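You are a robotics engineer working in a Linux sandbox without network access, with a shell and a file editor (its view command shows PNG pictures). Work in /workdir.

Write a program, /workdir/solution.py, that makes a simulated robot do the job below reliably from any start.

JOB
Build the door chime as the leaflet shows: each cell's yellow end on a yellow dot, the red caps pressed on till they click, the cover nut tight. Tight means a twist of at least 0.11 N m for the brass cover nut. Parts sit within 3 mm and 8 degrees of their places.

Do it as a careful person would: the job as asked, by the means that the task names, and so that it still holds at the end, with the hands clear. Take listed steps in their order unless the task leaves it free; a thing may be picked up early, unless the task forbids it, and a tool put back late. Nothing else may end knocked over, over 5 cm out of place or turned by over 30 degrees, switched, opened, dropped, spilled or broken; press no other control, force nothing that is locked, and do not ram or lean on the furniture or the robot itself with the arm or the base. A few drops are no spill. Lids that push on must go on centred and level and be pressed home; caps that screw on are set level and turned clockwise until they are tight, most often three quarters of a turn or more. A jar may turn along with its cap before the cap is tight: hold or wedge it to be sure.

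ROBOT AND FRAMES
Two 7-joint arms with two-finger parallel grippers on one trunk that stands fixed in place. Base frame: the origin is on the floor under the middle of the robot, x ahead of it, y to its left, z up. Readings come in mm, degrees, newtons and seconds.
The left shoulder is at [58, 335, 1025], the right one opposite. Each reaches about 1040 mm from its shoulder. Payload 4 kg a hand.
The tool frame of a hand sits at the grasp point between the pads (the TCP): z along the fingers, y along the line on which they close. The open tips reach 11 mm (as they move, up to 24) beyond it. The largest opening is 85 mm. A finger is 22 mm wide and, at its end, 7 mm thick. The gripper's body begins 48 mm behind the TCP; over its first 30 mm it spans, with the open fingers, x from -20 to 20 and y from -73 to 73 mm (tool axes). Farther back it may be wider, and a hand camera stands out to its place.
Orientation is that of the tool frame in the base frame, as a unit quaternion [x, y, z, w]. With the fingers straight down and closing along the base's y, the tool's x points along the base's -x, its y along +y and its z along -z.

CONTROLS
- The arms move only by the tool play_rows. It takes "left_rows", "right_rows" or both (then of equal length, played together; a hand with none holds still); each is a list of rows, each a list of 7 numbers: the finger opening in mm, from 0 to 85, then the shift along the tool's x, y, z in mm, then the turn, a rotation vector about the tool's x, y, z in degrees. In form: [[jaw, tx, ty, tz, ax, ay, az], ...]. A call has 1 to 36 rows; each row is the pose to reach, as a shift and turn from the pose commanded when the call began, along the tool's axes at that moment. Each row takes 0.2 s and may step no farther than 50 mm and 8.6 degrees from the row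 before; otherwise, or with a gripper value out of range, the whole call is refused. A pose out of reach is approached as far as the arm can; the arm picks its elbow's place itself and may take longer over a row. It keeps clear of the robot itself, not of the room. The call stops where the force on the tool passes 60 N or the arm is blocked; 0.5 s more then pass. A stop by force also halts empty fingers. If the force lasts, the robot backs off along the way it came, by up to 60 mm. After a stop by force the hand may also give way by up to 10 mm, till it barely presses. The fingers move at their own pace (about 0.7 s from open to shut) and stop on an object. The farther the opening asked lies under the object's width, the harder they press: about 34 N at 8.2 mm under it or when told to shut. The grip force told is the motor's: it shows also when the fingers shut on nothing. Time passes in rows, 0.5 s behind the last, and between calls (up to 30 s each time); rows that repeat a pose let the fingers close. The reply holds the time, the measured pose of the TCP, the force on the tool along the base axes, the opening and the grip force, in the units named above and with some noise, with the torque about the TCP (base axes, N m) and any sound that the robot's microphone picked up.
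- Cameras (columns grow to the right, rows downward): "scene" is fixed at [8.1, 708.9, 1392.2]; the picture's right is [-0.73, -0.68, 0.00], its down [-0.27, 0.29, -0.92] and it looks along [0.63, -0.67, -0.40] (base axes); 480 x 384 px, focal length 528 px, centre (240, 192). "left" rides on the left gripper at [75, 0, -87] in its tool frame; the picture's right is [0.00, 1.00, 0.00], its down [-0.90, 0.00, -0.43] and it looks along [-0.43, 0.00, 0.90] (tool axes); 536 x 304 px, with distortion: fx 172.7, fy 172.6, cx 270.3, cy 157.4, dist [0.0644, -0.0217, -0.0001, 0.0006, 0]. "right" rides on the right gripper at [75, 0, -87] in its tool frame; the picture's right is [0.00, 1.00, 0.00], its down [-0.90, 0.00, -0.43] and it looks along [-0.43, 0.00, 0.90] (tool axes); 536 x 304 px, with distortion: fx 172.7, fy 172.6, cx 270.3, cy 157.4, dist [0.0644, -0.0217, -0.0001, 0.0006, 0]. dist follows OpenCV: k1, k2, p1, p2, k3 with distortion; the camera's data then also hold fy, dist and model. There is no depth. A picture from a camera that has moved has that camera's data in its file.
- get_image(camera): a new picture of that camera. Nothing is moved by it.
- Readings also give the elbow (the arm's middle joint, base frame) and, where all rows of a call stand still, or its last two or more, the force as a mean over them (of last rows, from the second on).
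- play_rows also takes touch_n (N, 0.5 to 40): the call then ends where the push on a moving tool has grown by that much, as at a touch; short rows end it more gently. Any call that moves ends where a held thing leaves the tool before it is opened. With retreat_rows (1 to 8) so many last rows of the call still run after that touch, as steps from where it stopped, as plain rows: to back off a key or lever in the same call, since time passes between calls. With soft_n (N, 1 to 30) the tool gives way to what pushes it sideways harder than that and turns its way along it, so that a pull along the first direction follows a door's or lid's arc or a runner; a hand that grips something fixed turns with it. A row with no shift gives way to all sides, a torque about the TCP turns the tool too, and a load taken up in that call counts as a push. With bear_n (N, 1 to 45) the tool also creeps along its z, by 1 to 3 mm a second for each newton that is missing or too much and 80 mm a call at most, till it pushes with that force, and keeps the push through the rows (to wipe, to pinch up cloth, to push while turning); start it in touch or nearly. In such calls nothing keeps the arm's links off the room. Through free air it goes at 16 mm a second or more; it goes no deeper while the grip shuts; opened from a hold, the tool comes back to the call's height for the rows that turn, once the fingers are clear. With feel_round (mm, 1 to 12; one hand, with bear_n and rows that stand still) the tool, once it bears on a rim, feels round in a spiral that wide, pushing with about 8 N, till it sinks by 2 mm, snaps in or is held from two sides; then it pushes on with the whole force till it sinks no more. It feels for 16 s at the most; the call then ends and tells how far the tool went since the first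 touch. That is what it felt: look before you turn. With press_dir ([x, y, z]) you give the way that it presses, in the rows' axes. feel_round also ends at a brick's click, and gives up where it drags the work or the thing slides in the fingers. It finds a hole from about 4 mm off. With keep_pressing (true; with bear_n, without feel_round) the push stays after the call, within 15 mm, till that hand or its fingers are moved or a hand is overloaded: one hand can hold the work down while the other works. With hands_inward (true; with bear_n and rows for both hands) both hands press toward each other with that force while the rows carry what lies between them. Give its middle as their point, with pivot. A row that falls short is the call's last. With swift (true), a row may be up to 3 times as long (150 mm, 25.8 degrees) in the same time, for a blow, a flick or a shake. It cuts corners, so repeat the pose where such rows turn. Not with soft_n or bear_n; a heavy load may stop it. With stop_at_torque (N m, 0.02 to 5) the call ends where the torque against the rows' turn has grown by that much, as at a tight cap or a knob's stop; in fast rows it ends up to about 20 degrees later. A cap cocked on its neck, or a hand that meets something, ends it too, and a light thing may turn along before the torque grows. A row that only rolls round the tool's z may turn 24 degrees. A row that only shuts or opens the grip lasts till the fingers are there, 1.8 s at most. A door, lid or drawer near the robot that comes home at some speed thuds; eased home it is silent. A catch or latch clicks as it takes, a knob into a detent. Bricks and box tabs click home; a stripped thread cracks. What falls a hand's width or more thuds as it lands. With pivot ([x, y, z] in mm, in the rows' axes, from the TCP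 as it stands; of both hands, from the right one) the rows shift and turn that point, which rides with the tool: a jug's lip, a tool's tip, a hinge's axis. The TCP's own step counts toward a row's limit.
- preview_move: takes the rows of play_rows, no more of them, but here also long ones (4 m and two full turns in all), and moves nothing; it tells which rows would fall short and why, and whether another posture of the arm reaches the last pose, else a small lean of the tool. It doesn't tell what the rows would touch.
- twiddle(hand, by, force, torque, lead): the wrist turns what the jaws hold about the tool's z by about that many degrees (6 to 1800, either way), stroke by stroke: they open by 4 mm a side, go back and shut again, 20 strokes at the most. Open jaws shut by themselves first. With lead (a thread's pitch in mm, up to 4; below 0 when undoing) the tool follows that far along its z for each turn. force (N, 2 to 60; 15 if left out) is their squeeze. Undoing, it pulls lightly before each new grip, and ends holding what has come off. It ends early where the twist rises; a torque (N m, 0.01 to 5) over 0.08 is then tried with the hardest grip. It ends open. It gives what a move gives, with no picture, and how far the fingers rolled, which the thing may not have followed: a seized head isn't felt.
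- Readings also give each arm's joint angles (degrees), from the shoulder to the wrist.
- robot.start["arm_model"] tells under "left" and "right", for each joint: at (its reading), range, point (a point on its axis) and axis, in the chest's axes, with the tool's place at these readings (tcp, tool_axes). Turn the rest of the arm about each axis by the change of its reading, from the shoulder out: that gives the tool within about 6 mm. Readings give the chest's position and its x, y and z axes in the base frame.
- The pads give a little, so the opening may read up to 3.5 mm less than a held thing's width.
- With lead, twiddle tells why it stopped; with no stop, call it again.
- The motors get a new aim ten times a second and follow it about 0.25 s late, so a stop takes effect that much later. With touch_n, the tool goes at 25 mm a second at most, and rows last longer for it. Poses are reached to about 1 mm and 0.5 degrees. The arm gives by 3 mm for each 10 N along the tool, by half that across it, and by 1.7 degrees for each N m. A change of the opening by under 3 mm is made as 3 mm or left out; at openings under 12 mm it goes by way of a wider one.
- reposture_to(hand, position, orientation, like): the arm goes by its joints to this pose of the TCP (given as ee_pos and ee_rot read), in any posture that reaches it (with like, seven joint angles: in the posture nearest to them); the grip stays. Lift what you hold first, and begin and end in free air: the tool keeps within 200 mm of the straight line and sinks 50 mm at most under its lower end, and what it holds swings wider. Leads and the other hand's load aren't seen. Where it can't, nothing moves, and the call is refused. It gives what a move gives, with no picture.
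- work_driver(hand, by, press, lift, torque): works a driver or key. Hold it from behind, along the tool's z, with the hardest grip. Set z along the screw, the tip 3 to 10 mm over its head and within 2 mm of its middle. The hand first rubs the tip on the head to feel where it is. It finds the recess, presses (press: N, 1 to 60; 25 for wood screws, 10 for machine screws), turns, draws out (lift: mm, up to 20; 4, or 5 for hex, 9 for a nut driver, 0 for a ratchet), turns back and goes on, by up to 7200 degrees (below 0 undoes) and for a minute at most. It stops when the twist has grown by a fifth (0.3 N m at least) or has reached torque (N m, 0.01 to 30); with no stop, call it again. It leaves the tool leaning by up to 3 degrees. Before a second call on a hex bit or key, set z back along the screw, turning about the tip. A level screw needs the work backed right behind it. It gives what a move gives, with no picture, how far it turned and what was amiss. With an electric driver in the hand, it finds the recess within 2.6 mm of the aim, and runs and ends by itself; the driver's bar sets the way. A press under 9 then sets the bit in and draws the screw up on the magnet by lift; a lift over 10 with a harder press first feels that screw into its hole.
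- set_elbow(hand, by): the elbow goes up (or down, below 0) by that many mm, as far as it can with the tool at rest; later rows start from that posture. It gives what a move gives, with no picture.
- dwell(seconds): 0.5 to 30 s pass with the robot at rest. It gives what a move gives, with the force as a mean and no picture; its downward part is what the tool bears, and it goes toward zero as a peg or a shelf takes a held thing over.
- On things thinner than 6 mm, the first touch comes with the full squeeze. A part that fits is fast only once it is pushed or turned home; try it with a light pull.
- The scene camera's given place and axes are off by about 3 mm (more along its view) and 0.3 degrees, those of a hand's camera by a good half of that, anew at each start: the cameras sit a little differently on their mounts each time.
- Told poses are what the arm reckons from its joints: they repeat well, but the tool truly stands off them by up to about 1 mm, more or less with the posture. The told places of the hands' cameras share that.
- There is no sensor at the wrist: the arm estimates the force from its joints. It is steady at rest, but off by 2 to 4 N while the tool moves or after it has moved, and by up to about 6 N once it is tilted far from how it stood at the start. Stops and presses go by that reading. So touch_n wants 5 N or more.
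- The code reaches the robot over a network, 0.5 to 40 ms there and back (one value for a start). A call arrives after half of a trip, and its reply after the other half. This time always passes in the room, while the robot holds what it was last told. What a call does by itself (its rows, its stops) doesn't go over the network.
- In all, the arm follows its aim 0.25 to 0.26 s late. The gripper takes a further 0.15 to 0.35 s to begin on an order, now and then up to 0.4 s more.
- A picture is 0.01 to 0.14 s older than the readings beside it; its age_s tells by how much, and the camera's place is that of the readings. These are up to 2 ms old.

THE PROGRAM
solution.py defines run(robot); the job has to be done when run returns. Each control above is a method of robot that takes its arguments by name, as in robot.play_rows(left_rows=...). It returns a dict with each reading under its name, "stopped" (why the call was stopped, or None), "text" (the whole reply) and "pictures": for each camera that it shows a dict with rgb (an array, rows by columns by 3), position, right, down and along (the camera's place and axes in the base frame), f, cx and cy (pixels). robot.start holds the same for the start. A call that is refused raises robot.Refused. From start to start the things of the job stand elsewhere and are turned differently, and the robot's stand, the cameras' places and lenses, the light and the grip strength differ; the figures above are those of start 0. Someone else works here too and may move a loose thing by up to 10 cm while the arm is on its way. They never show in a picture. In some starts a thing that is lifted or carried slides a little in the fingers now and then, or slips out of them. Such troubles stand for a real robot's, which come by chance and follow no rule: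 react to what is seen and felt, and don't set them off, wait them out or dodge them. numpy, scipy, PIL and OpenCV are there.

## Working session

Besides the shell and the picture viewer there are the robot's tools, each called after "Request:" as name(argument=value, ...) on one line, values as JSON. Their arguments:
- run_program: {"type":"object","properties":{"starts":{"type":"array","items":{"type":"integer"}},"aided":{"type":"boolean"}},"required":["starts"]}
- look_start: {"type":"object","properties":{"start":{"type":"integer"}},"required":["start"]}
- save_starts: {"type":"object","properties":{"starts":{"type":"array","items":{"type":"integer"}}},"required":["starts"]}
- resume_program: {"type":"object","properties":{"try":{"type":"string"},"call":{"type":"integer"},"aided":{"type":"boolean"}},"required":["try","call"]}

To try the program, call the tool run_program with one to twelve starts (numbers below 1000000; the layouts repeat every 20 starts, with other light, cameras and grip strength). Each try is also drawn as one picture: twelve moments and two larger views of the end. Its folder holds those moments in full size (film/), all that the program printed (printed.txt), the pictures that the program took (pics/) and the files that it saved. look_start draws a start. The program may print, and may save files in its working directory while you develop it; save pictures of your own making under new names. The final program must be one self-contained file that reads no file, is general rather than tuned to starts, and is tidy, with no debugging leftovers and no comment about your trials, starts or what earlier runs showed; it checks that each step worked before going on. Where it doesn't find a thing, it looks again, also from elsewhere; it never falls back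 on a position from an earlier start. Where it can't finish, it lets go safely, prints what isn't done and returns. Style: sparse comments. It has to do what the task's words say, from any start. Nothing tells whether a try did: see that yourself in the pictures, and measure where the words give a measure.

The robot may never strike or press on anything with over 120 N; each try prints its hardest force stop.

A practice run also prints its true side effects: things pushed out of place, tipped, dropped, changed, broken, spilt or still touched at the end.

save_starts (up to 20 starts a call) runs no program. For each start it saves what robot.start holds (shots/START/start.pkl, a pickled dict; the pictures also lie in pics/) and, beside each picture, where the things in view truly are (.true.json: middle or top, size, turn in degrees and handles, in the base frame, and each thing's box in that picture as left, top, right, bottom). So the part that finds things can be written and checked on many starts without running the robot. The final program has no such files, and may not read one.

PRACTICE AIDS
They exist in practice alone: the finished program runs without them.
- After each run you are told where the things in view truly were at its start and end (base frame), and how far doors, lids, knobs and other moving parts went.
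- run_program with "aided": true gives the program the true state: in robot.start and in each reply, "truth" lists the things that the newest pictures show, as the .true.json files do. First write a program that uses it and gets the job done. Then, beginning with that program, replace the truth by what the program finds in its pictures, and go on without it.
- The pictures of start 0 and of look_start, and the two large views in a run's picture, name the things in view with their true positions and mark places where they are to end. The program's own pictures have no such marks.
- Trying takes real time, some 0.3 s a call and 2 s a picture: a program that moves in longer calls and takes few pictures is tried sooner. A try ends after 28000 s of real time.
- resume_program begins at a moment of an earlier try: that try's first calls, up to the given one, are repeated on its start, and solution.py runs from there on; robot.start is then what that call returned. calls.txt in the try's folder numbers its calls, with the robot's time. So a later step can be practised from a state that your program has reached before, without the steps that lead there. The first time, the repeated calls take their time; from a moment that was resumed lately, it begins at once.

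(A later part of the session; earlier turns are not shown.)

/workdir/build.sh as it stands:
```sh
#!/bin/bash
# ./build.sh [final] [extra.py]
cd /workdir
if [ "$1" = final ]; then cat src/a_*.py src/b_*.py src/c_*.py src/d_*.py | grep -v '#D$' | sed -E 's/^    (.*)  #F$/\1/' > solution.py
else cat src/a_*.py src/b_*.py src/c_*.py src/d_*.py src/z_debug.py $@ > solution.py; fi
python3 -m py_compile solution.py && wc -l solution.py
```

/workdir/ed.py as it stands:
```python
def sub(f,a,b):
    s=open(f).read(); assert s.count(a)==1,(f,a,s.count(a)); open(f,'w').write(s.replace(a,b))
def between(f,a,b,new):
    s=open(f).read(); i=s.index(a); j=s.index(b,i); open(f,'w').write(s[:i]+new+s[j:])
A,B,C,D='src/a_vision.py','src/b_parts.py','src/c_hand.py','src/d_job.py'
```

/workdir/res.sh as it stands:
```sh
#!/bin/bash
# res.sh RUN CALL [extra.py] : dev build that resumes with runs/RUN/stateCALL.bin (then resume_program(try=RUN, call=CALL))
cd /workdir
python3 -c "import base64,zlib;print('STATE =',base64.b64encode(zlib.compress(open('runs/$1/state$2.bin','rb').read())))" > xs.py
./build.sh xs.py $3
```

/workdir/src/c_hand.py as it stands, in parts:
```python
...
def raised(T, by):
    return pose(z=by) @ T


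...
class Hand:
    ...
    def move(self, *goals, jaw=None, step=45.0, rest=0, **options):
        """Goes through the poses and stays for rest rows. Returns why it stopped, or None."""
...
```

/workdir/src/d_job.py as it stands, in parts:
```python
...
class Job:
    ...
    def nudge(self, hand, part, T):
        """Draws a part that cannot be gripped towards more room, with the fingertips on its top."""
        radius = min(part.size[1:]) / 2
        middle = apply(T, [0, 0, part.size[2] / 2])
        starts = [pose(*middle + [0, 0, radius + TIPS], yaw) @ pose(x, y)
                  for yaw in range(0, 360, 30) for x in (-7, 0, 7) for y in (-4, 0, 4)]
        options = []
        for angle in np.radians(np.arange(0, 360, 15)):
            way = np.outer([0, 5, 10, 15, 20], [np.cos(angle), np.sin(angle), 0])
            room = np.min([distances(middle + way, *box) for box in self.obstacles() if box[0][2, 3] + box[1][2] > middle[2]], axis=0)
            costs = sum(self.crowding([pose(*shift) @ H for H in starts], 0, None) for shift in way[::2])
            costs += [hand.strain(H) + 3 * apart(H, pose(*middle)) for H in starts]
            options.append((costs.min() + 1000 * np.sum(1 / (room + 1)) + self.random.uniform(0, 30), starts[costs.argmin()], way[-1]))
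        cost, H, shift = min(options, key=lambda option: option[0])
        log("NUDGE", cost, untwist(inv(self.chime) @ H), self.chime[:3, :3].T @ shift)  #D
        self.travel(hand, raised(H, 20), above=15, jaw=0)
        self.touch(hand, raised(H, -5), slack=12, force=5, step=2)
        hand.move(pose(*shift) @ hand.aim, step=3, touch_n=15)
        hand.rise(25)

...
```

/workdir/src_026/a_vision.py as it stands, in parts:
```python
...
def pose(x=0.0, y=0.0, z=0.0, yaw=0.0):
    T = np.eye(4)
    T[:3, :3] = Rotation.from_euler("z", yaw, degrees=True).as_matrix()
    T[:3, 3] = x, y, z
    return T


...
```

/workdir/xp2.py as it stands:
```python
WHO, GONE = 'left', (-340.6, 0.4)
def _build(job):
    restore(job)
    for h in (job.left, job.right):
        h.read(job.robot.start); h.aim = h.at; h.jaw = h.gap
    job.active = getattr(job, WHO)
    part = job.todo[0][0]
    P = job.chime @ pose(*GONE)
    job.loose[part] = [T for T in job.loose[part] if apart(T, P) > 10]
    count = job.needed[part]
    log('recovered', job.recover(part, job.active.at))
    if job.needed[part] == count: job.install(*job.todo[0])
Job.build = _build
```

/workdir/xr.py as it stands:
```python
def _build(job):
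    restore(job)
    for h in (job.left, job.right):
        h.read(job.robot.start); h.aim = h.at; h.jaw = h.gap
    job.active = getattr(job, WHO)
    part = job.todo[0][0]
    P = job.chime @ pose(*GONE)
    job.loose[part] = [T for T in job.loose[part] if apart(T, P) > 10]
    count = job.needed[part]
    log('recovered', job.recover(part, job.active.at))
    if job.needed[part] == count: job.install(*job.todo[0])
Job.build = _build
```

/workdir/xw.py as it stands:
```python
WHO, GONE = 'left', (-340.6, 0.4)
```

```bash
cd /workdir && python3 - <<'E'
from ed import *
sub(D,'''        hand.move(pose(*shift) @ hand.aim, step=3, touch_n=15)
''','''        hand.move(raised(hand.aim, -2), pose(*shift) @ raised(hand.aim, -2), step=3, touch_n=20)
''')
E
echo "WHO, GONE = 'right', (-143.3, -110)" > xw.py; cat xw.py xr.py > xp2.py; ./res.sh 024_start9 448 xp2.py
```

```text
1646 solution.py
```

Request:
resume_program(try="024_start9", call=455, aided=true)

```text
start 9: the program ran to its end; ended at 1154 s after 186 calls; force stops 0; side effects: none; picture: runs/028_start9/film.png
truly, at the start (base frame, mm): rubber grommet middle [413.0, 91.0, 910.0], turned 77.0 degrees; green chime cell middle [471.0, 156.0, 917.0], turned -86.0 degrees; rubber grommet middle [379.0, 84.0, 910.0], turned -112.0 degrees; green chime cell middle [475.0, 111.0, 917.0], turned -86.0 degrees; rubber grommet middle [333.0, -93.0, 910.0], turned 102.0 degrees; green chime cell middle [478.0, 66.0, 917.0], turned -86.0 degrees; rubber grommet middle [415.0, 29.0, 910.0], turned 12.0 degrees; green chime cell middle [481.0, 22.0, 917.0], turned -86.0 degrees; long tone bar middle [443.0, -389.0, 919.0], turned -92.0 degrees; short tone bar middle [392.0, -387.0, 919.0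], turned -92.0 degrees; blue cell clamp middle [344.0, -386.0, 921.0], turned -92.0 degrees; striker coil middle [506.0, -311.0, 920.0], turned 74.0 degrees; brown chime cover middle [637.0, -378.0, 930.0], turned -91.0 degrees; red push cap middle [398.0, 240.0, 911.0], turned 3.0 degrees; red push cap middle [310.0, 13.0, 911.0], turned 106.0 degrees; red push cap middle [368.0, 177.0, 911.0], turned -160.0 degrees
truly, at the end (base frame, mm): rubber grommet middle [468.0, -185.0, 924.0], turned 57.0 degrees; green chime cell middle [422.0, -85.0, 923.0], turned 91.0 degrees; rubber grommet middle [466.0, -73.0, 924.0], turned -112.0 degrees; green chime cell middle [421.0, -113.0, 923.0], turned -89.0 degrees; rubber grommet middle [376.0, -90.0, 924.0], turned 114.0 degrees; green chime cell middle [422.0, -141.0, 923.0], turned 90.0 degrees; rubber grommet middle [377.0, -169.0, 924.0], turned -5.0 degrees; green chime cell middle [421.0, -57.0, 923.0], turned -91.0 degrees; long tone bar middle [466.0, -129.0, 931.0], turned -89.0 degrees; short tone bar middle [377.0, -129.0, 931.0], turned -89.0 degrees; blue cell clamp middle [422.0, -98.0, 935.0], turned -89.0 degrees; striker coil middle [422.0, -219.0, 928.0], turned 91.0 degrees; brown chime cover middle [637.0, -378.0, 930.0], turned -91.0 degrees; red push cap middle [398.0, 240.0, 911.0], turned 3.0 degrees; red push cap middle [412.0, -71.0, 922.0], turned -68.0 degrees; red push cap middle [368.0, 177.0, 911.0], turned -160.0 degrees
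Stopped: a cap lies where it cannot be got at. Not done: fit 1 x cover, fit 3 x cap, fit 1 x nut, tighten the nut.
```

```bash
cd /workdir && grep -E "located|RETR|NUDGE|recovered|release|DOWN|leant" runs/028_start9/log.txt | sed -E 's/ +/ /g' | cut -c1-130;  echo "WHO, GONE = 'left', (-166.9, 45)" > xw.py; cat xw.py xr.py > xp2.py; ./res.sh 024_start6 48 xp2.py
```

```text
[ 869 c456] located cap 0.27 0.43 40 [405.95 -71.62 928.39] 86.98
[ 883 c464] located cap 0.38 0.56 48 [406.75 -72.28 928.75] 2.62
[ 885 c464] RETRIEVE cap 126.34 14 2 7.5 -5.25 3.0 0.0 [-57.31 -13.41 17.65 0. 0. 89.42]
[ 914 c478] located cap 0.39 0.52 46 [407.26 -72.35 927.12] 88.54
[ 914 c478] RETRIEVE cap 203.98 14 3.0 9.0 3.0 1.0 73.0 [-57.21 -14.14 15.02 0. 0. 49.57]
[ 917 c478] NUDGE 1034.09 [-57.23 -18.14 52.02 0. 0. -0.29] [ -5.27 -19.29 0. ]
[ 953 c491] located cap 0.21 0.49 43 [410.55 -71.72 924.58] 91.35
[ 953 c491] RETRIEVE cap 259.83 14 3.0 9.0 -4.5 1.0 73.0 [-57.87 -11.52 12.49 0. 0. 91.88]
[ 983 c505] located cap 0.17 0.53 46 [408.99 -71.22 925.74] 88.72
[ 984 c505] RETRIEVE cap 342.95 14 3.0 9.0 -3.0 1.0 73.0 [-58.43 -11.75 13.64 0. 0. -84.86]
[ 987 c505] NUDGE 971.03 [-58.48 -15.75 50.64 0. 0. -0.76] [ -0.26 -20. 0. ]
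[1023 c518] located cap 0.2 0.56 49 [409.29 -71.41 925.7 ] 89.18
[1023 c518] RETRIEVE cap 346.33 14 3.0 9.0 -3.0 1.0 73.0 [-58.15 -12.53 13.6 0. 0. -81.68]
[1058 c531] located cap 0.16 0.39 34 [411.55 -71.53 926.47] 90.03
[1058 c531] RETRIEVE cap 212.17 14 3.0 9.0 -3.0 1.0 73.0 [-58.03 -10.28 14.37 0. 0. 61.46]
[1061 c531] NUDGE 967.51 [-58.03 -10.28 51.37 0. 0. -0.34] [ -0.12 -20. 0. ]
[1104 c545] located cap 0.18 0.45 39 [409.72 -71.29 924.65] 91.99
[1104 c545] RETRIEVE cap 282.02 14 3.0 9.0 -4.5 1.0 73.0 [-58.38 -11.43 12.55 0. 0. 85.79]
[1137 c559] located cap 0.18 0.55 47 [409.5 -71.35 925.28] 88.73
[1137 c559] RETRIEVE cap 366.88 14 3.0 1.5 -3.0 8.5 73.0 [-58.07 -11.98 13.18 -0. -0. -91.63]
[1141 c559] NUDGE 981.81 [-58.1 -15.98 50.18 0. 0. -0.32] [ -0.11 -20. 0. ]
[1183 c572] located cap 0.19 0.45 39 [410.75 -71.12 924.98] 89.41
[1183 c572] RETRIEVE cap 366.86 14 3.0 1.5 -3.0 8.5 73.0 [-58.49 -11.1 12.88 -0. -0. -91.17]
[1215 c585] located cap 0.15 0.41 36 [411.66 -72.25 926.94] 90.12
[1215 c585] RETRIEVE cap 196.44 14 3.0 9.0 -1.5 1.0 73.0 [-57.35 -10.2 14.84 0. 0. 38.25]
[1218 c585] NUDGE 974.3 [-57.35 -10.2 51.84 0. 0. -0.48] [ -0.17 -20. 0. ]
[1249 c597] located cap 0.18 0.48 40 [410.67 -70.79 923.42] 179.52
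[1250 c597] RETRIEVE cap 262.87 14 3.0 7.5 -3.5 1.5 73.0 [-59.02 -11.15 12.32 0. 0. -0.6 ]
[1283 c612] located cap 0.14 0.39 33 [410.38 -71.09 924.27] 178.56
[1285 c612] RETRIEVE cap 260.84 14 3.0 7.5 5.25 1.5 73.0 [-58.3 -10.68 13.17 0. 0. 179.55]
[1288 c612] NUDGE 3136.15 [-58.27 -6.68 49.17 0. 0. -0.45] [ -0.16 -20. 0. ]
[1333 c627] located cap 0.18 0.41 35 [410.54 -71.3 924.21] 90.98
[1333 c627] RETRIEVE cap 307.93 14 3.0 9.0 -3.0 1.0 73.0 [-58.29 -11.35 12.12 0. 0. 74.38]
1646 solution.py
```

Request:
resume_program(try="024_start6", call=55, aided=true)

```text
start 6: the program ran to its end; ended at 258 s after 84 calls; force stops 0; side effects: none; picture: runs/029_start6/film.png
truly, at the start (base frame, mm): rubber grommet middle [325.0, 128.0, 910.0], turned 131.0 degrees; green chime cell middle [453.0, 317.0, 917.0], turned -84.0 degrees; rubber grommet middle [333.0, -96.0, 910.0], turned -36.0 degrees; green chime cell middle [458.0, 272.0, 917.0], turned -84.0 degrees; rubber grommet middle [603.0, 379.0, 910.0], turned 51.0 degrees; green chime cell middle [463.0, 227.0, 917.0], turned -84.0 degrees; rubber grommet middle [344.0, 342.0, 910.0], turned 20.0 degrees; green chime cell middle [468.0, 183.0, 917.0], turned -84.0 degrees; long tone bar middle [477.0, -242.0, 919.0], turned -88.0 degrees; short tone bar middle [426.0, -244.0, 919.0], turned -88.0 degrees; blue cell clamp middle [378.0, -246.0, 921.0], turned -88.0 degrees; striker coil middle [520.0, -225.0, 920.0], turned 0.0 degrees; brown chime cover middle [620.0, -217.0, 930.0], turned -86.0 degrees; red push cap middle [358.0, 408.0, 911.0], turned -149.0 degrees; red push cap middle [342.0, 184.0, 911.0], turned 159.0 degrees; red push cap middle [429.0, 378.0, 911.0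], turned 84.0 degrees
truly, at the end (base frame, mm): rubber grommet middle [325.0, 128.0, 910.0], turned 131.0 degrees; green chime cell middle [452.0, 317.0, 917.0], turned -83.0 degrees; rubber grommet middle [333.0, -96.0, 910.0], turned -36.0 degrees; green chime cell middle [423.0, 86.0, 923.0], turned -90.0 degrees; rubber grommet middle [603.0, 379.0, 910.0], turned 51.0 degrees; green chime cell middle [463.0, 228.0, 917.0], turned -83.0 degrees; rubber grommet middle [344.0, 342.0, 910.0], turned 20.0 degrees; green chime cell middle [372.0, 287.0, 912.0], turned -36.0 degrees; long tone bar middle [477.0, -242.0, 919.0], turned -88.0 degrees; short tone bar middle [426.0, -244.0, 919.0], turned -88.0 degrees; blue cell clamp middle [378.0, -246.0, 921.0], turned -88.0 degrees; striker coil middle [520.0, -225.0, 920.0], turned 0.0 degrees; brown chime cover middle [620.0, -217.0, 930.0], turned -86.0 degrees; red push cap middle [358.0, 408.0, 911.0], turned -149.0 degrees; red push cap middle [342.0, 184.0, 911.0], turned 159.0 degrees; red push cap middle [429.0, 378.0, 911.0], turned 84.0 degrees
The chime is built.
```

```bash
cd /workdir && grep -E "located|RETR|NUDGE|recovered|release|DOWN|leant" runs/029_start6/log.txt | sed -E 's/ +/ /g' | cut -c1-130
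```

```text
[ 91 c56] located cell 0.47 0.79 158 [476.23 136.19 910.89] 0.22
[ 106 c64] located cell 0.53 0.79 154 [476.12 136.33 911.31] 1.24
[ 107 c64] RETRIEVE cell 25.51 14.2 2.0 9.5 -18.75 0.6 0.0 [-123.75 52.3 -0.69 -0.98 0.97 90.27]
[ 124 c77] located cell 0.54 0.8 156 [476.02 135.97 910.71] 0.37
[ 125 c77] RETRIEVE cell 25.51 14.2 2.0 9.5 18.75 0.6 0.0 [-121.67 53.22 -1.29 0.29 -0.29 90.33]
[ 151 c91] located cell 0.53 0.81 157 [476.5 136.22 911.2 ] 0.43
[ 152 c91] RETRIEVE cell 25.54 14.2 2.0 9.5 18.75 0.6 0.0 [-122.33 53.42 -0.8 -0.34 0.33 91.12]
[ 166 c97] release 32.69 26.14 [-290.29 -43.89 34.34] 59.37 0.08
[ 191 c109] located cell 0.47 0.72 141 [372.26 285.57 911.21] 1.89
[ 191 c109] recovered True
[ 222 c125] DOWN cell [-0.11 1.54 -0.5 ] [-2.3 0.5 14.2]
```

```bash
cd /workdir
./build.sh && cat build.sh && cat an.sh sm.sh rc.sh
```

```text
1632 solution.py
#!/bin/bash
# ./build.sh [final] [extra.py]
cd /workdir
if [ "$1" = final ]; then cat src/a_*.py src/b_*.py src/c_*.py src/d_*.py | grep -v '#D$' | sed -E 's/^    (.*)  #F$/\1/' > solution.py
else cat src/a_*.py src/b_*.py src/c_*.py src/d_*.py src/z_debug.py $@ > solution.py; fi
python3 -m py_compile solution.py && wc -l solution.py
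#!/bin/bash
# an.sh RUN : anomalies only
awk '{ if ($0 ~ /\] STEP/) {step=$NF; n++} ; sub(/^\[ *[0-9]+ /,"[") ; gsub(/ +/," ");
 if ($0 ~ /\] (SLIPPED|NOT |not seen|RETRIEVE|INJECT)/ || $0 ~ /passed its limit|blocked|left the tool|thud|crack/ ) print n, step, substr($0,1,'${2:-150}') }' runs/$1/log.txt | sed -E 's/err \[[^]]*\]//'
#!/bin/bash
# sm.sh RUN : compact summary
grep -E "\] (STEP|held|DOWN|STALL|PRESSED|SLIPPED|NOT PLACED|PUT BACK|not seen|plan|chime|seen|mount)|heard|left the tool|TWIDDLE|blocked|passes|force stop" runs/$1/log.txt | sed -E 's/^\[ *[0-9]+ (c[0-9]+)\] /\1 /; s/ +/ /g; s/err \[[^]]*\]//; s/-0\. /0 /g; s/ 0\. / 0 /g' | cut -c1-${2:-150}
#!/bin/bash
# rc.sh RUN : recovery-related lines
grep -E "\] (INJECT|SLIPPED|NOT |not seen|RETRIEVE|located|stances|ends|resting|release|PUT BACK|STALL)|passed its limit|blocked|thud|crack" runs/$1/log.txt | sed -E 's/^\[ *[0-9]+ (c[0-9]+)\] /\1 /; s/ +/ /g; s/\[ /[/g; s/ \]/]/g; s/err \[[^]]*\]//; s/ j [-0-9 ]+spl -?[0-9]+//' | cut -c1-${2:-130}
```

Request:
run_program(starts=[44,45,46,47,48,49,50,51,52,53,54,55])

```text
start 44: the program ran to its end; ended at 853 s after 465 calls; force stops 0; side effects: none; picture: runs/030_start44/film.png
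truly, at the start (base frame, mm): rubber grommet middle [389.0, 36.0, 910.0], turned -134.0 degrees; green chime cell middle [499.0, 176.0, 917.0], turned -82.0 degrees; rubber grommet middle [383.0, -75.0, 910.0], turned 28.0 degrees; green chime cell middle [505.0, 131.0, 917.0], turned -82.0 degrees; rubber grommet middle [434.0, 68.0, 910.0], turned 109.0 degrees; green chime cell middle [512.0, 87.0, 917.0], turned -82.0 degrees; rubber grommet middle [433.0, 18.0, 910.0], turned -75.0 degrees; green chime cell middle [518.0, 42.0, 917.0], turned -82.0 degrees; long tone bar middle [506.0, -388.0, 919.0], turned -103.0 degrees; short tone bar middle [456.0, -376.0, 919.0], turned -103.0 degrees; blue cell clamp middle [409.0, -365.0, 921.0], turned -103.0 degrees; striker coil middle [580.0, -357.0, 920.0], turned -3.0 degrees; brown chime cover middle [685.0, -389.0, 930.0], turned -89.0 degrees; red push cap middle [403.0, 151.0, 911.0], turned 163.0 degrees; red push cap middle [547.0, 230.0, 911.0], turned 142.0 degrees; red push cap middle [411.0, 220.0, 911.0], turned -17.0 degrees
truly, at the end (base frame, mm): green chime cell middle [474.0, -60.0, 923.0], turned -90.0 degrees; green chime cell middle [475.0, -88.0, 923.0], turned 90.0 degrees; green chime cell middle [474.0, -116.0, 923.0], turned -90.0 degrees; green chime cell middle [475.0, -144.0, 923.0], turned 90.0 degrees; long tone bar middle [519.0, -132.0, 931.0], turned -90.0 degrees; short tone bar middle [429.0, -132.0, 931.0], turned -90.0 degrees; blue cell clamp middle [474.0, -102.0, 935.0], turned -90.0 degrees; striker coil middle [474.0, -222.0, 928.0], turned 90.0 degrees; brown chime cover middle [474.0, -132.0, 938.0], turned -90.0 degrees; red push cap middle [519.0, -188.0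, 939.0], turned 164.0 degrees; red push cap middle [429.0, -92.0, 939.0], turned 143.0 degrees; red push cap middle [429.0, -172.0, 939.0], turned -17.0 degrees; red push cap middle [519.0, -76.0, 939.0], turned 64.0 degrees; brass cover nut middle [474.0, -190.0, 959.0], turned 54.0 degrees; brass latch bolt middle [418.0, 290.0, 919.0], turned -90.0 degrees; steel thumb nut middle [418.0, 349.0, 912.0], turned -90.0 degrees
The chime is built.

start 45: the program ran to its end; ended at 868 s after 471 calls; force stops 0; side effects: none; picture: runs/030_start45/film.png
truly, at the start (base frame, mm): rubber grommet middle [371.0, 249.0, 910.0], turned -113.0 degrees; green chime cell middle [476.0, 217.0, 917.0], turned -90.0 degrees; rubber grommet middle [328.0, -148.0, 910.0], turned 48.0 degrees; green chime cell middle [476.0, 172.0, 917.0], turned -90.0 degrees; rubber grommet middle [397.0, 79.0, 910.0], turned -170.0 degrees; green chime cell middle [476.0, 127.0, 917.0], turned -90.0 degrees; rubber grommet middle [343.0, 62.0, 910.0], turned 178.0 degrees; green chime cell middle [476.0, 82.0, 917.0], turned -90.0 degrees; long tone bar middle [452.0, -333.0, 919.0], turned -85.0 degrees; short tone bar middle [401.0, -338.0, 919.0], turned -85.0 degrees; blue cell clamp middle [353.0, -342.0, 921.0], turned -85.0 degrees; striker coil middle [515.0, -272.0, 920.0], turned -167.0 degrees; brown chime cover middle [633.0, -325.0, 930.0], turned -90.0 degrees; red push cap middle [379.0, 185.0, 911.0], turned 94.0 degrees; red push cap middle [337.0, 278.0, 911.0], turned 169.0 degrees; red push cap middle [327.0, -224.0, 911.0], turned 5.0 degrees
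truly, at the end (base frame, mm): green chime cell middle [417.0, -58.0, 923.0], turned -90.0 degrees; green chime cell middle [418.0, -86.0, 923.0], turned 90.0 degrees; green chime cell middle [418.0, -30.0, 923.0], turned 90.0 degrees; green chime cell middle [417.0, -2.0, 923.0], turned -90.0 degrees; long tone bar middle [462.0, -73.0, 931.0], turned -90.0 degrees; short tone bar middle [372.0, -74.0, 931.0], turned -89.0 degrees; blue cell clamp middle [417.0, -44.0, 935.0], turned -90.0 degrees; striker coil middle [418.0, -164.0, 928.0], turned -90.0 degrees; brown chime cover middle [418.0, -73.0, 938.0], turned -90.0 degrees; red push cap middle [373.0, -114.0, 939.0], turned 94.0 degrees; red push cap middle [372.0, -34.0, 939.0], turned 169.0 degrees; red push cap middle [462.0, -18.0, 939.0], turned 6.0 degrees; red push cap middle [463.0, -130.0, 939.0], turned 160.0 degrees; brass cover nut middle [418.0, -132.0, 959.0], turned 93.0 degrees; brass latch bolt middle [368.0, 340.0, 919.0], turned -90.0 degrees; black lock cover middle [453.0, 390.0, 920.0], turned -90.0 degrees
The chime is built.

start 46: the program ran to its end; ended at 498 s after 290 calls; force stops 0; side effects: none; picture: runs/030_start46/film.png
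truly, at the start (base frame, mm): rubber grommet middle [325.0, 128.0, 910.0], turned 131.0 degrees; green chime cell middle [453.0, 317.0, 917.0], turned -84.0 degrees; rubber grommet middle [333.0, -96.0, 910.0], turned -36.0 degrees; green chime cell middle [458.0, 272.0, 917.0], turned -84.0 degrees; rubber grommet middle [603.0, 379.0, 910.0], turned 51.0 degrees; green chime cell middle [463.0, 227.0, 917.0], turned -84.0 degrees; rubber grommet middle [344.0, 342.0, 910.0], turned 20.0 degrees; green chime cell middle [468.0, 183.0, 917.0], turned -84.0 degrees; long tone bar middle [477.0, -242.0, 919.0], turned -88.0 degrees; short tone bar middle [426.0, -244.0, 919.0], turned -88.0 degrees; blue cell clamp middle [378.0, -246.0, 921.0], turned -88.0 degrees; striker coil middle [520.0, -225.0, 920.0], turned 0.0 degrees; brown chime cover middle [620.0, -217.0, 930.0], turned -86.0 degrees; red push cap middle [358.0, 408.0, 911.0], turned -149.0 degrees; red push cap middle [342.0, 184.0, 911.0], turned 159.0 degrees; red push cap middle [429.0, 378.0, 911.0], turned 84.0 degrees
truly, at the end (base frame, mm): rubber grommet middle [468.0, 75.0, 924.0], turned 132.0 degrees; green chime cell middle [424.0, 6.0, 923.0], turned 90.0 degrees; rubber grommet middle [468.0, -37.0, 924.0], turned -34.0 degrees; green chime cell middle [423.0, 90.0, 923.0], turned -90.0 degrees; rubber grommet middle [687.0, 414.0, 910.0], turned -27.0 degrees; green chime cell middle [422.0, 34.0, 923.0], turned -90.0 degrees; rubber grommet middle [378.0, 58.0, 924.0], turned 7.0 degrees; green chime cell middle [423.0, 62.0, 923.0], turned 91.0 degrees; long tone bar middle [477.0, -242.0, 919.0], turned -88.0 degrees; short tone bar middle [426.0, -244.0, 919.0], turned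 -88.0 degrees; blue cell clamp middle [423.0, 49.0, 935.0], turned -90.0 degrees; striker coil middle [423.0, -71.0, 928.0], turned 90.0 degrees; brown chime cover middle [620.0, -217.0, 930.0], turned -86.0 degrees; red push cap middle [358.0, 408.0, 911.0], turned -149.0 degrees; red push cap middle [342.0, 184.0, 911.0], turned 159.0 degrees; red push cap middle [429.0, 378.0, 911.0], turned 84.0 degrees
Stopped: the hand's way is blocked. Not done: fit 1 x cover, fit 1 x long bar, fit 1 x short bar, fit 4 x cap, fit 1 x grommet, fit 1 x nut, tighten the nut.

start 47: the program ran to its end; ended at 906 s after 489 calls; force stops 0; side effects: none; picture: runs/030_start47/film.png
truly, at the start (base frame, mm): rubber grommet middle [680.0, 399.0, 910.0], turned 91.0 degrees; green chime cell middle [576.0, 318.0, 917.0], turned -90.0 degrees; rubber grommet middle [609.0, 371.0, 910.0], turned 14.0 degrees; green chime cell middle [576.0, 273.0, 917.0], turned -90.0 degrees; rubber grommet middle [428.0, 1.0, 910.0], turned 174.0 degrees; green chime cell middle [576.0, 228.0, 917.0], turned -90.0 degrees; rubber grommet middle [527.0, 368.0, 910.0], turned -160.0 degrees; green chime cell middle [576.0, 183.0, 917.0], turned -90.0 degrees; long tone bar middle [543.0, -215.0, 919.0], turned -96.0 degrees; short tone bar middle [492.0, -210.0, 919.0], turned -96.0 degrees; blue cell clamp middle [444.0, -205.0, 921.0], turned -96.0 degrees; striker coil middle [600.0, -275.0, 920.0], turned -5.0 degrees; brown chime cover middle [733.0, -225.0, 930.0], turned -90.0 degrees; red push cap middle [507.0, 245.0, 911.0], turned 133.0 degrees; red push cap middle [437.0, 285.0, 911.0], turned 131.0 degrees; red push cap middle [620.0, 429.0, 911.0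], turned 155.0 degrees
truly, at the end (base frame, mm): green chime cell middle [521.0, 7.0, 923.0], turned 90.0 degrees; green chime cell middle [521.0, 36.0, 923.0], turned -90.0 degrees; green chime cell middle [521.0, 92.0, 923.0], turned -90.0 degrees; green chime cell middle [522.0, 64.0, 923.0], turned 90.0 degrees; long tone bar middle [566.0, 20.0, 931.0], turned -89.0 degrees; short tone bar middle [476.0, 20.0, 931.0], turned -90.0 degrees; blue cell clamp middle [521.0, 50.0, 935.0], turned -90.0 degrees; striker coil middle [521.0, -70.0, 928.0], turned 90.0 degrees; brown chime cover middle [521.0, 20.0, 938.0], turned -90.0 degrees; red push cap middle [566.0, -36.0, 939.0], turned 134.0 degrees; red push cap middle [476.0, 60.0, 939.0], turned 117.0 degrees; red push cap middle [476.0, -20.0, 939.0], turned 124.0 degrees; red push cap middle [566.0, 76.0, 939.0], turned -20.0 degrees; brass cover nut middle [521.0, -38.0, 959.0], turned -163.0 degrees; brass latch bolt middle [468.0, 440.0, 919.0], turned -90.0 degrees; steel thumb nut middle [468.0, 499.0, 912.0], turned -90.0 degrees
The chime is built.

start 48: the program ran to its end; ended at 628 s after 347 calls; force stops 0; side effects: ch cell1 on the floor; picture: runs/030_start48/film.png
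truly, at the start (base frame, mm): rubber grommet middle [416.0, 278.0, 910.0], turned -44.0 degrees; green chime cell middle [576.0, 267.0, 917.0], turned -90.0 degrees; rubber grommet middle [432.0, -23.0, 910.0], turned -25.0 degrees; green chime cell middle [576.0, 222.0, 917.0], turned -90.0 degrees; rubber grommet middle [515.0, 336.0, 910.0], turned 2.0 degrees; green chime cell middle [576.0, 177.0, 917.0], turned -90.0 degrees; rubber grommet middle [439.0, 121.0, 910.0], turned -169.0 degrees; green chime cell middle [576.0, 132.0, 917.0], turned -90.0 degrees; long tone bar middle [564.0, -299.0, 919.0], turned -90.0 degrees; short tone bar middle [513.0, -299.0, 919.0], turned -90.0 degrees; blue cell clamp middle [465.0, -300.0, 921.0], turned -90.0 degrees; striker coil middle [623.0, -256.0, 920.0], turned 143.0 degrees; brown chime cover middle [734.0, -271.0, 930.0], turned -90.0 degrees; red push cap middle [509.0, 171.0, 911.0], turned 37.0 degrees; red push cap middle [484.0, 335.0, 911.0], turned 19.0 degrees; red push cap middle [431.0, 89.0, 911.0], turned 102.0 degrees
truly, at the end (base frame, mm): rubber grommet middle [416.0, 278.0, 910.0], turned -44.0 degrees; green chime cell middle [521.0, -17.0, 923.0], turned -90.0 degrees; rubber grommet middle [432.0, -23.0, 910.0], turned -25.0 degrees; green chime cell middle [254.0, 78.0, 7.0], turned -34.0 degrees; rubber grommet middle [515.0, 336.0, 910.0], turned 2.0 degrees; green chime cell middle [521.0, 11.0, 923.0], turned 90.0 degrees; rubber grommet middle [439.0, 121.0, 910.0], turned -169.0 degrees; green chime cell middle [521.0, 39.0, 923.0], turned -90.0 degrees; long tone bar middle [564.0, -299.0, 919.0], turned -90.0 degrees; short tone bar middle [513.0, -299.0, 919.0], turned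 -90.0 degrees; blue cell clamp middle [465.0, -300.0, 921.0], turned -90.0 degrees; striker coil middle [623.0, -256.0, 920.0], turned 143.0 degrees; brown chime cover middle [734.0, -271.0, 930.0], turned -90.0 degrees; red push cap middle [519.0, 219.0, 911.0], turned 45.0 degrees; red push cap middle [484.0, 335.0, 911.0], turned 19.0 degrees; red push cap middle [431.0, 89.0, 911.0], turned 102.0 degrees
Stopped: no cell was found. Not done: fit 1 x cover, fit 1 x long bar, fit 1 x short bar, fit 1 x clamp, fit 1 x coil, fit 1 x cell, fit 4 x cap, fit 4 x grommet, fit 1 x nut, tighten the nut.

start 49: the program ran to its end; ended at 872 s after 480 calls; force stops 0; side effects: none; picture: runs/030_start49/film.png
truly, at the start (base frame, mm): rubber grommet middle [413.0, 91.0, 910.0], turned 77.0 degrees; green chime cell middle [471.0, 156.0, 917.0], turned -86.0 degrees; rubber grommet middle [379.0, 84.0, 910.0], turned -112.0 degrees; green chime cell middle [475.0, 111.0, 917.0], turned -86.0 degrees; rubber grommet middle [333.0, -93.0, 910.0], turned 102.0 degrees; green chime cell middle [478.0, 66.0, 917.0], turned -86.0 degrees; rubber grommet middle [415.0, 29.0, 910.0], turned 12.0 degrees; green chime cell middle [481.0, 22.0, 917.0], turned -86.0 degrees; long tone bar middle [443.0, -389.0, 919.0], turned -92.0 degrees; short tone bar middle [392.0, -387.0, 919.0], turned -92.0 degrees; blue cell clamp middle [344.0, -386.0, 921.0], turned -92.0 degrees; striker coil middle [506.0, -311.0, 920.0], turned 74.0 degrees; brown chime cover middle [637.0, -378.0, 930.0], turned -91.0 degrees; red push cap middle [398.0, 240.0, 911.0], turned 3.0 degrees; red push cap middle [310.0, 13.0, 911.0], turned 106.0 degrees; red push cap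 middle [368.0, 177.0, 911.0], turned -160.0 degrees
truly, at the end (base frame, mm): green chime cell middle [425.0, -61.0, 923.0], turned -90.0 degrees; green chime cell middle [425.0, -144.0, 923.0], turned 90.0 degrees; green chime cell middle [425.0, -89.0, 923.0], turned 90.0 degrees; green chime cell middle [424.0, -117.0, 924.0], turned -90.0 degrees; long tone bar middle [469.0, -132.0, 931.0], turned -89.0 degrees; short tone bar middle [379.0, -132.0, 931.0], turned -90.0 degrees; blue cell clamp middle [424.0, -102.0, 935.0], turned -90.0 degrees; striker coil middle [425.0, -223.0, 928.0], turned 90.0 degrees; brown chime cover middle [424.0, -132.0, 938.0], turned -90.0 degrees; red push cap middle [379.0, -173.0, 939.0], turned 4.0 degrees; red push cap middle [469.0, -76.0, 939.0], turned 106.0 degrees; red push cap middle [379.0, -93.0, 939.0], turned -160.0 degrees; red push cap middle [469.0, -188.0, 939.0], turned -42.0 degrees; brass cover nut middle [424.0, -190.0, 959.0], turned 155.0 degrees; brass latch bolt middle [368.0, 290.0, 919.0], turned -90.0 degrees; black lock cover middle [453.0, 340.0, 920.0], turned -90.0 degrees
The chime is built.

start 50: the program ran to its end; ended at 1282 s after 686 calls; force stops 0; side effects: none; picture: runs/030_start50/film.png
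truly, at the start (base frame, mm): rubber grommet middle [500.0, 172.0, 910.0], turned 26.0 degrees; green chime cell middle [564.0, 295.0, 917.0], turned -86.0 degrees; rubber grommet middle [660.0, 356.0, 910.0], turned -59.0 degrees; green chime cell middle [567.0, 250.0, 917.0], turned -86.0 degrees; rubber grommet middle [452.0, 318.0, 910.0], turned -78.0 degrees; green chime cell middle [571.0, 205.0, 917.0], turned -86.0 degrees; rubber grommet middle [507.0, 307.0, 910.0], turned 108.0 degrees; green chime cell middle [574.0, 160.0, 917.0], turned -86.0 degrees; long tone bar middle [547.0, -270.0, 919.0], turned -86.0 degrees; short tone bar middle [496.0, -274.0, 919.0], turned -86.0 degrees; blue cell clamp middle [448.0, -277.0, 921.0], turned -86.0 degrees; striker coil middle [619.0, -249.0, 920.0], turned 35.0 degrees; brown chime cover middle [733.0, -275.0, 930.0], turned -90.0 degrees; red push cap middle [484.0, 266.0, 911.0], turned 41.0 degrees; red push cap middle [426.0, 67.0, 911.0], turned 76.0 degrees; red push cap middle [652.0, 314.0, 911.0], turned -161.0 degrees
truly, at the end (base frame, mm): green chime cell middle [525.0, -42.0, 923.0], turned 90.0 degrees; green chime cell middle [525.0, 14.0, 923.0], turned 90.0 degrees; green chime cell middle [524.0, -13.0, 923.0], turned -90.0 degrees; green chime cell middle [525.0, 42.0, 923.0], turned -90.0 degrees; long tone bar middle [569.0, -30.0, 931.0], turned -90.0 degrees; short tone bar middle [479.0, -30.0, 931.0], turned -90.0 degrees; blue cell clamp middle [524.0, 0.0, 935.0], turned -90.0 degrees; striker coil middle [525.0, -120.0, 928.0], turned 90.0 degrees; brown chime cover middle [523.0, -30.0, 938.0], turned -90.0 degrees; red push cap middle [479.0, 10.0, 939.0], turned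 27.0 degrees; red push cap middle [569.0, 26.0, 939.0], turned 75.0 degrees; red push cap middle [479.0, -70.0, 939.0], turned -71.0 degrees; red push cap middle [569.0, -86.0, 939.0], turned -156.0 degrees; brass cover nut middle [478.0, 145.0, 916.0], turned 92.0 degrees; brass latch bolt middle [468.0, 390.0, 919.0], turned -90.0 degrees; steel thumb nut middle [468.0, 449.0, 912.0], turned -90.0 degrees
Stopped: a nut lies where it cannot be got at. Not done: fit 1 x nut, tighten the nut.

start 51: the program ran to its end; ended at 862 s after 468 calls; force stops 0; side effects: none; picture: runs/030_start51/film.png
truly, at the start (base frame, mm): rubber grommet middle [451.0, 228.0, 910.0], turned 153.0 degrees; green chime cell middle [521.0, 253.0, 917.0], turned -89.0 degrees; rubber grommet middle [467.0, 68.0, 910.0], turned -175.0 degrees; green chime cell middle [522.0, 208.0, 917.0], turned -89.0 degrees; rubber grommet middle [432.0, 148.0, 910.0], turned -123.0 degrees; green chime cell middle [523.0, 163.0, 917.0], turned -89.0 degrees; rubber grommet middle [396.0, 115.0, 910.0], turned -51.0 degrees; green chime cell middle [524.0, 118.0, 917.0], turned -89.0 degrees; long tone bar middle [487.0, -347.0, 919.0], turned -95.0 degrees; short tone bar middle [437.0, -342.0, 919.0], turned -95.0 degrees; blue cell clamp middle [389.0, -338.0, 921.0], turned -95.0 degrees; striker coil middle [570.0, -273.0, 920.0], turned -123.0 degrees; brown chime cover middle [684.0, -337.0, 930.0], turned -89.0 degrees; red push cap middle [423.0, 64.0, 911.0], turned 159.0 degrees; red push cap middle [372.0, 271.0, 911.0], turned -27.0 degrees; red push cap middle [357.0, 22.0, 911.0], turned -86.0 degrees
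truly, at the end (base frame, mm): green chime cell middle [473.0, -38.0, 923.0], turned 90.0 degrees; green chime cell middle [473.0, -10.0, 923.0], turned -90.0 degrees; green chime cell middle [474.0, -94.0, 923.0], turned 90.0 degrees; green chime cell middle [473.0, -66.0, 923.0], turned -90.0 degrees; long tone bar middle [518.0, -82.0, 931.0], turned -90.0 degrees; short tone bar middle [428.0, -81.0, 931.0], turned -90.0 degrees; blue cell clamp middle [473.0, -52.0, 935.0], turned -90.0 degrees; striker coil middle [473.0, -171.0, 928.0], turned -90.0 degrees; brown chime cover middle [473.0, -81.0, 938.0], turned -90.0 degrees; red push cap middle [518.0, -137.0, 939.0], turned 160.0 degrees; red push cap middle [428.0, -122.0, 939.0], turned -26.0 degrees; red push cap middle [518.0, -25.0, 939.0], turned -86.0 degrees; red push cap middle [428.0, -42.0, 939.0], turned -114.0 degrees; brass cover nut middle [473.0, -139.0, 959.0], turned 44.0 degrees; brass latch bolt middle [418.0, 340.0, 919.0], turned -90.0 degrees; bar rest middle [438.0, -342.0, 911.0], turned -95.0 degrees
The chime is built.

start 52: the program ran to its end; ended at 880 s after 479 calls; force stops 0; side effects: none; picture: runs/030_start52/film.png
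truly, at the start (base frame, mm): rubber grommet middle [510.0, 382.0, 910.0], turned 59.0 degrees; green chime cell middle [562.0, 323.0, 917.0], turned -89.0 degrees; rubber grommet middle [472.0, 188.0, 910.0], turned -156.0 degrees; green chime cell middle [563.0, 278.0, 917.0], turned -89.0 degrees; rubber grommet middle [454.0, 156.0, 910.0], turned -84.0 degrees; green chime cell middle [563.0, 233.0, 917.0], turned -89.0 degrees; rubber grommet middle [414.0, 40.0, 910.0], turned -147.0 degrees; green chime cell middle [564.0, 188.0, 917.0], turned -89.0 degrees; long tone bar middle [535.0, -240.0, 919.0], turned -98.0 degrees; short tone bar middle [485.0, -233.0, 919.0], turned -98.0 degrees; blue cell clamp middle [437.0, -226.0, 921.0], turned -98.0 degrees; striker coil middle [606.0, -226.0, 920.0], turned 97.0 degrees; brown chime cover middle [727.0, -222.0, 930.0], turned -90.0 degrees; red push cap middle [442.0, 388.0, 911.0], turned -111.0 degrees; red push cap middle [702.0, 403.0, 911.0], turned 135.0 degrees; red push cap middle [438.0, 101.0, 911.0], turned 179.0 degrees
truly, at the end (base frame, mm): green chime cell middle [527.0, 6.0, 923.0], turned 90.0 degrees; green chime cell middle [525.0, 34.0, 923.0], turned -90.0 degrees; green chime cell middle [526.0, 90.0, 923.0], turned -89.0 degrees; green chime cell middle [526.0, 62.0, 923.0], turned 90.0 degrees; long tone bar middle [571.0, 19.0, 931.0], turned -89.0 degrees; short tone bar middle [481.0, 18.0, 931.0], turned -89.0 degrees; blue cell clamp middle [525.0, 49.0, 935.0], turned -90.0 degrees; striker coil middle [527.0, -71.0, 928.0], turned 90.0 degrees; brown chime cover middle [526.0, 19.0, 938.0], turned -89.0 degrees; red push cap middle [481.0, 58.0, 939.0], turned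 -141.0 degrees; red push cap middle [481.0, -22.0, 939.0], turned -144.0 degrees; red push cap middle [570.0, 75.0, 939.0], turned 180.0 degrees; red push cap middle [571.0, -37.0, 939.0], turned -15.0 degrees; brass cover nut middle [526.0, -40.0, 959.0], turned 43.0 degrees; brass latch bolt middle [468.0, 440.0, 919.0], turned -90.0 degrees; steel thumb nut middle [468.0, 499.0, 912.0], turned -90.0 degrees
The chime is built.

start 53: the program ran to its end; ended at 976 s after 525 calls; force stops 0; side effects: none; picture: runs/030_start53/film.png
truly, at the start (base frame, mm): rubber grommet middle [656.0, 364.0, 910.0], turned 104.0 degrees; green chime cell middle [612.0, 317.0, 917.0], turned -89.0 degrees; rubber grommet middle [483.0, -129.0, 910.0], turned -63.0 degrees; green chime cell middle [613.0, 272.0, 917.0], turned -89.0 degrees; rubber grommet middle [499.0, 317.0, 910.0], turned -85.0 degrees; green chime cell middle [615.0, 227.0, 917.0], turned -89.0 degrees; rubber grommet middle [515.0, 227.0, 910.0], turned -136.0 degrees; green chime cell middle [616.0, 182.0, 917.0], turned -89.0 degrees; long tone bar middle [601.0, -305.0, 919.0], turned -93.0 degrees; short tone bar middle [550.0, -302.0, 919.0], turned -93.0 degrees; blue cell clamp middle [502.0, -300.0, 921.0], turned -93.0 degrees; striker coil middle [663.0, -251.0, 920.0], turned 172.0 degrees; brown chime cover middle [783.0, -275.0, 930.0], turned -90.0 degrees; red push cap middle [529.0, 139.0, 911.0], turned 107.0 degrees; red push cap middle [504.0, 178.0, 911.0], turned -76.0 degrees; red push cap middle [476.0, 113.0, 911.0], turned -91.0 degrees
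truly, at the end (base frame, mm): green chime cell middle [575.0, -47.0, 923.0], turned 90.0 degrees; green chime cell middle [574.0, -18.0, 923.0], turned -90.0 degrees; green chime cell middle [575.0, 37.0, 923.0], turned -90.0 degrees; green chime cell middle [575.0, 9.0, 923.0], turned 90.0 degrees; long tone bar middle [619.0, -34.0, 931.0], turned -90.0 degrees; short tone bar middle [529.0, -34.0, 931.0], turned -90.0 degrees; blue cell clamp middle [575.0, -4.0, 935.0], turned -90.0 degrees; striker coil middle [574.0, -124.0, 928.0], turned -90.0 degrees; brown chime cover middle [574.0, -35.0, 938.0], turned -90.0 degrees; red push cap middle [619.0, -90.0, 939.0], turned 107.0 degrees; red push cap middle [529.0, -75.0, 939.0], turned -76.0 degrees; red push cap middle [619.0, 22.0, 939.0], turned -90.0 degrees; red push cap middle [529.0, 5.0, 939.0], turned 154.0 degrees; brass cover nut middle [574.0, -92.0, 959.0], turned -84.0 degrees; brass latch bolt middle [518.0, 390.0, 919.0], turned -90.0 degrees; steel thumb nut middle [518.0, 449.0, 912.0], turned -90.0 degrees
The chime is built.

start 54: the program ran to its end; ended at 897 s after 479 calls; force stops 0; side effects: none; picture: runs/030_start54/film.png
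truly, at the start (base frame, mm): rubber grommet middle [486.0, -14.0, 910.0], turned 18.0 degrees; green chime cell middle [626.0, 217.0, 917.0], turned -90.0 degrees; rubber grommet middle [485.0, 89.0, 910.0], turned -105.0 degrees; green chime cell middle [626.0, 172.0, 917.0], turned -90.0 degrees; rubber grommet middle [569.0, 224.0, 910.0], turned -31.0 degrees; green chime cell middle [626.0, 127.0, 917.0], turned -90.0 degrees; rubber grommet middle [541.0, 152.0, 910.0], turned -151.0 degrees; green chime cell middle [626.0, 82.0, 917.0], turned -90.0 degrees; long tone bar middle [594.0, -354.0, 919.0], turned -93.0 degrees; short tone bar middle [543.0, -352.0, 919.0], turned -93.0 degrees; blue cell clamp middle [495.0, -349.0, 921.0], turned -93.0 degrees; striker coil middle [660.0, -245.0, 920.0], turned 76.0 degrees; brown chime cover middle [783.0, -325.0, 930.0], turned -90.0 degrees; red push cap middle [485.0, 173.0, 911.0], turned 89.0 degrees; red push cap middle [542.0, 109.0, 911.0], turned -93.0 degrees; red push cap middle [505.0, 234.0, 911.0], turned -20.0 degrees
truly, at the end (base frame, mm): green chime cell middle [574.0, -92.0, 923.0], turned 89.0 degrees; green chime cell middle [574.0, -37.0, 923.0], turned 90.0 degrees; green chime cell middle [573.0, -64.0, 923.0], turned -91.0 degrees; green chime cell middle [574.0, -9.0, 923.0], turned -90.0 degrees; long tone bar middle [618.0, -81.0, 931.0], turned -90.0 degrees; short tone bar middle [528.0, -80.0, 931.0], turned -91.0 degrees; blue cell clamp middle [574.0, -50.0, 935.0], turned -90.0 degrees; striker coil middle [572.0, -170.0, 928.0], turned 90.0 degrees; brown chime cover middle [573.0, -80.0, 938.0], turned -91.0 degrees; red push cap middle [528.0, -120.0, 939.0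], turned 88.0 degrees; red push cap middle [618.0, -136.0, 939.0], turned -94.0 degrees; red push cap middle [528.0, -40.0, 939.0], turned -20.0 degrees; red push cap middle [618.0, -25.0, 939.0], turned 179.0 degrees; brass cover nut middle [572.0, -138.0, 959.0], turned 118.0 degrees; brass latch bolt middle [518.0, 340.0, 919.0], turned -90.0 degrees; bar rest middle [544.0, -352.0, 911.0], turned -93.0 degrees
The chime is built.

start 55: the program ran to its end; ended at 996 s after 547 calls; force stops 0; side effects: none; picture: runs/030_start55/film.png
truly, at the start (base frame, mm): rubber grommet middle [419.0, 38.0, 910.0], turned 165.0 degrees; green chime cell middle [545.0, 309.0, 917.0], turned -90.0 degrees; rubber grommet middle [449.0, 157.0, 910.0], turned -169.0 degrees; green chime cell middle [545.0, 264.0, 917.0], turned -90.0 degrees; rubber grommet middle [407.0, 398.0, 910.0], turned -80.0 degrees; green chime cell middle [545.0, 219.0, 917.0], turned -90.0 degrees; rubber grommet middle [471.0, 300.0, 910.0], turned 173.0 degrees; green chime cell middle [545.0, 174.0, 917.0], turned -90.0 degrees; long tone bar middle [549.0, -233.0, 919.0], turned -94.0 degrees; short tone bar middle [498.0, -229.0, 919.0], turned -94.0 degrees; blue cell clamp middle [450.0, -226.0, 921.0], turned -94.0 degrees; striker coil middle [608.0, -217.0, 920.0], turned 22.0 degrees; brown chime cover middle [733.0, -225.0, 930.0], turned -90.0 degrees; red push cap middle [427.0, 314.0, 911.0], turned -105.0 degrees; red push cap middle [488.0, 165.0, 911.0], turned 17.0 degrees; red push cap middle [460.0, 260.0, 911.0], turned 19.0 degrees
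truly, at the end (base frame, mm): green chime cell middle [522.0, 6.0, 924.0], turned 90.0 degrees; green chime cell middle [522.0, 63.0, 923.0], turned 90.0 degrees; green chime cell middle [521.0, 35.0, 923.0], turned -90.0 degrees; green chime cell middle [522.0, 91.0, 923.0], turned -90.0 degrees; long tone bar middle [566.0, 19.0, 931.0], turned -90.0 degrees; short tone bar middle [476.0, 18.0, 931.0], turned -90.0 degrees; blue cell clamp middle [521.0, 48.0, 935.0], turned -90.0 degrees; striker coil middle [521.0, -72.0, 928.0], turned 90.0 degrees; brown chime cover middle [521.0, 18.0, 938.0], turned -90.0 degrees; red push cap middle [476.0, -22.0, 939.0], turned -119.0 degrees; red push cap middle [566.0, 75.0, 939.0], turned 24.0 degrees; red push cap middle [566.0, -37.0, 939.0], turned 20.0 degrees; red push cap middle [476.0, 58.0, 939.0], turned 140.0 degrees; brass cover nut middle [521.0, -40.0, 959.0], turned 48.0 degrees; brass latch bolt middle [468.0, 440.0, 919.0], turned -90.0 degrees; steel thumb nut middle [468.0, 499.0, 912.0], turned -90.0 degrees
The chime is built.
```

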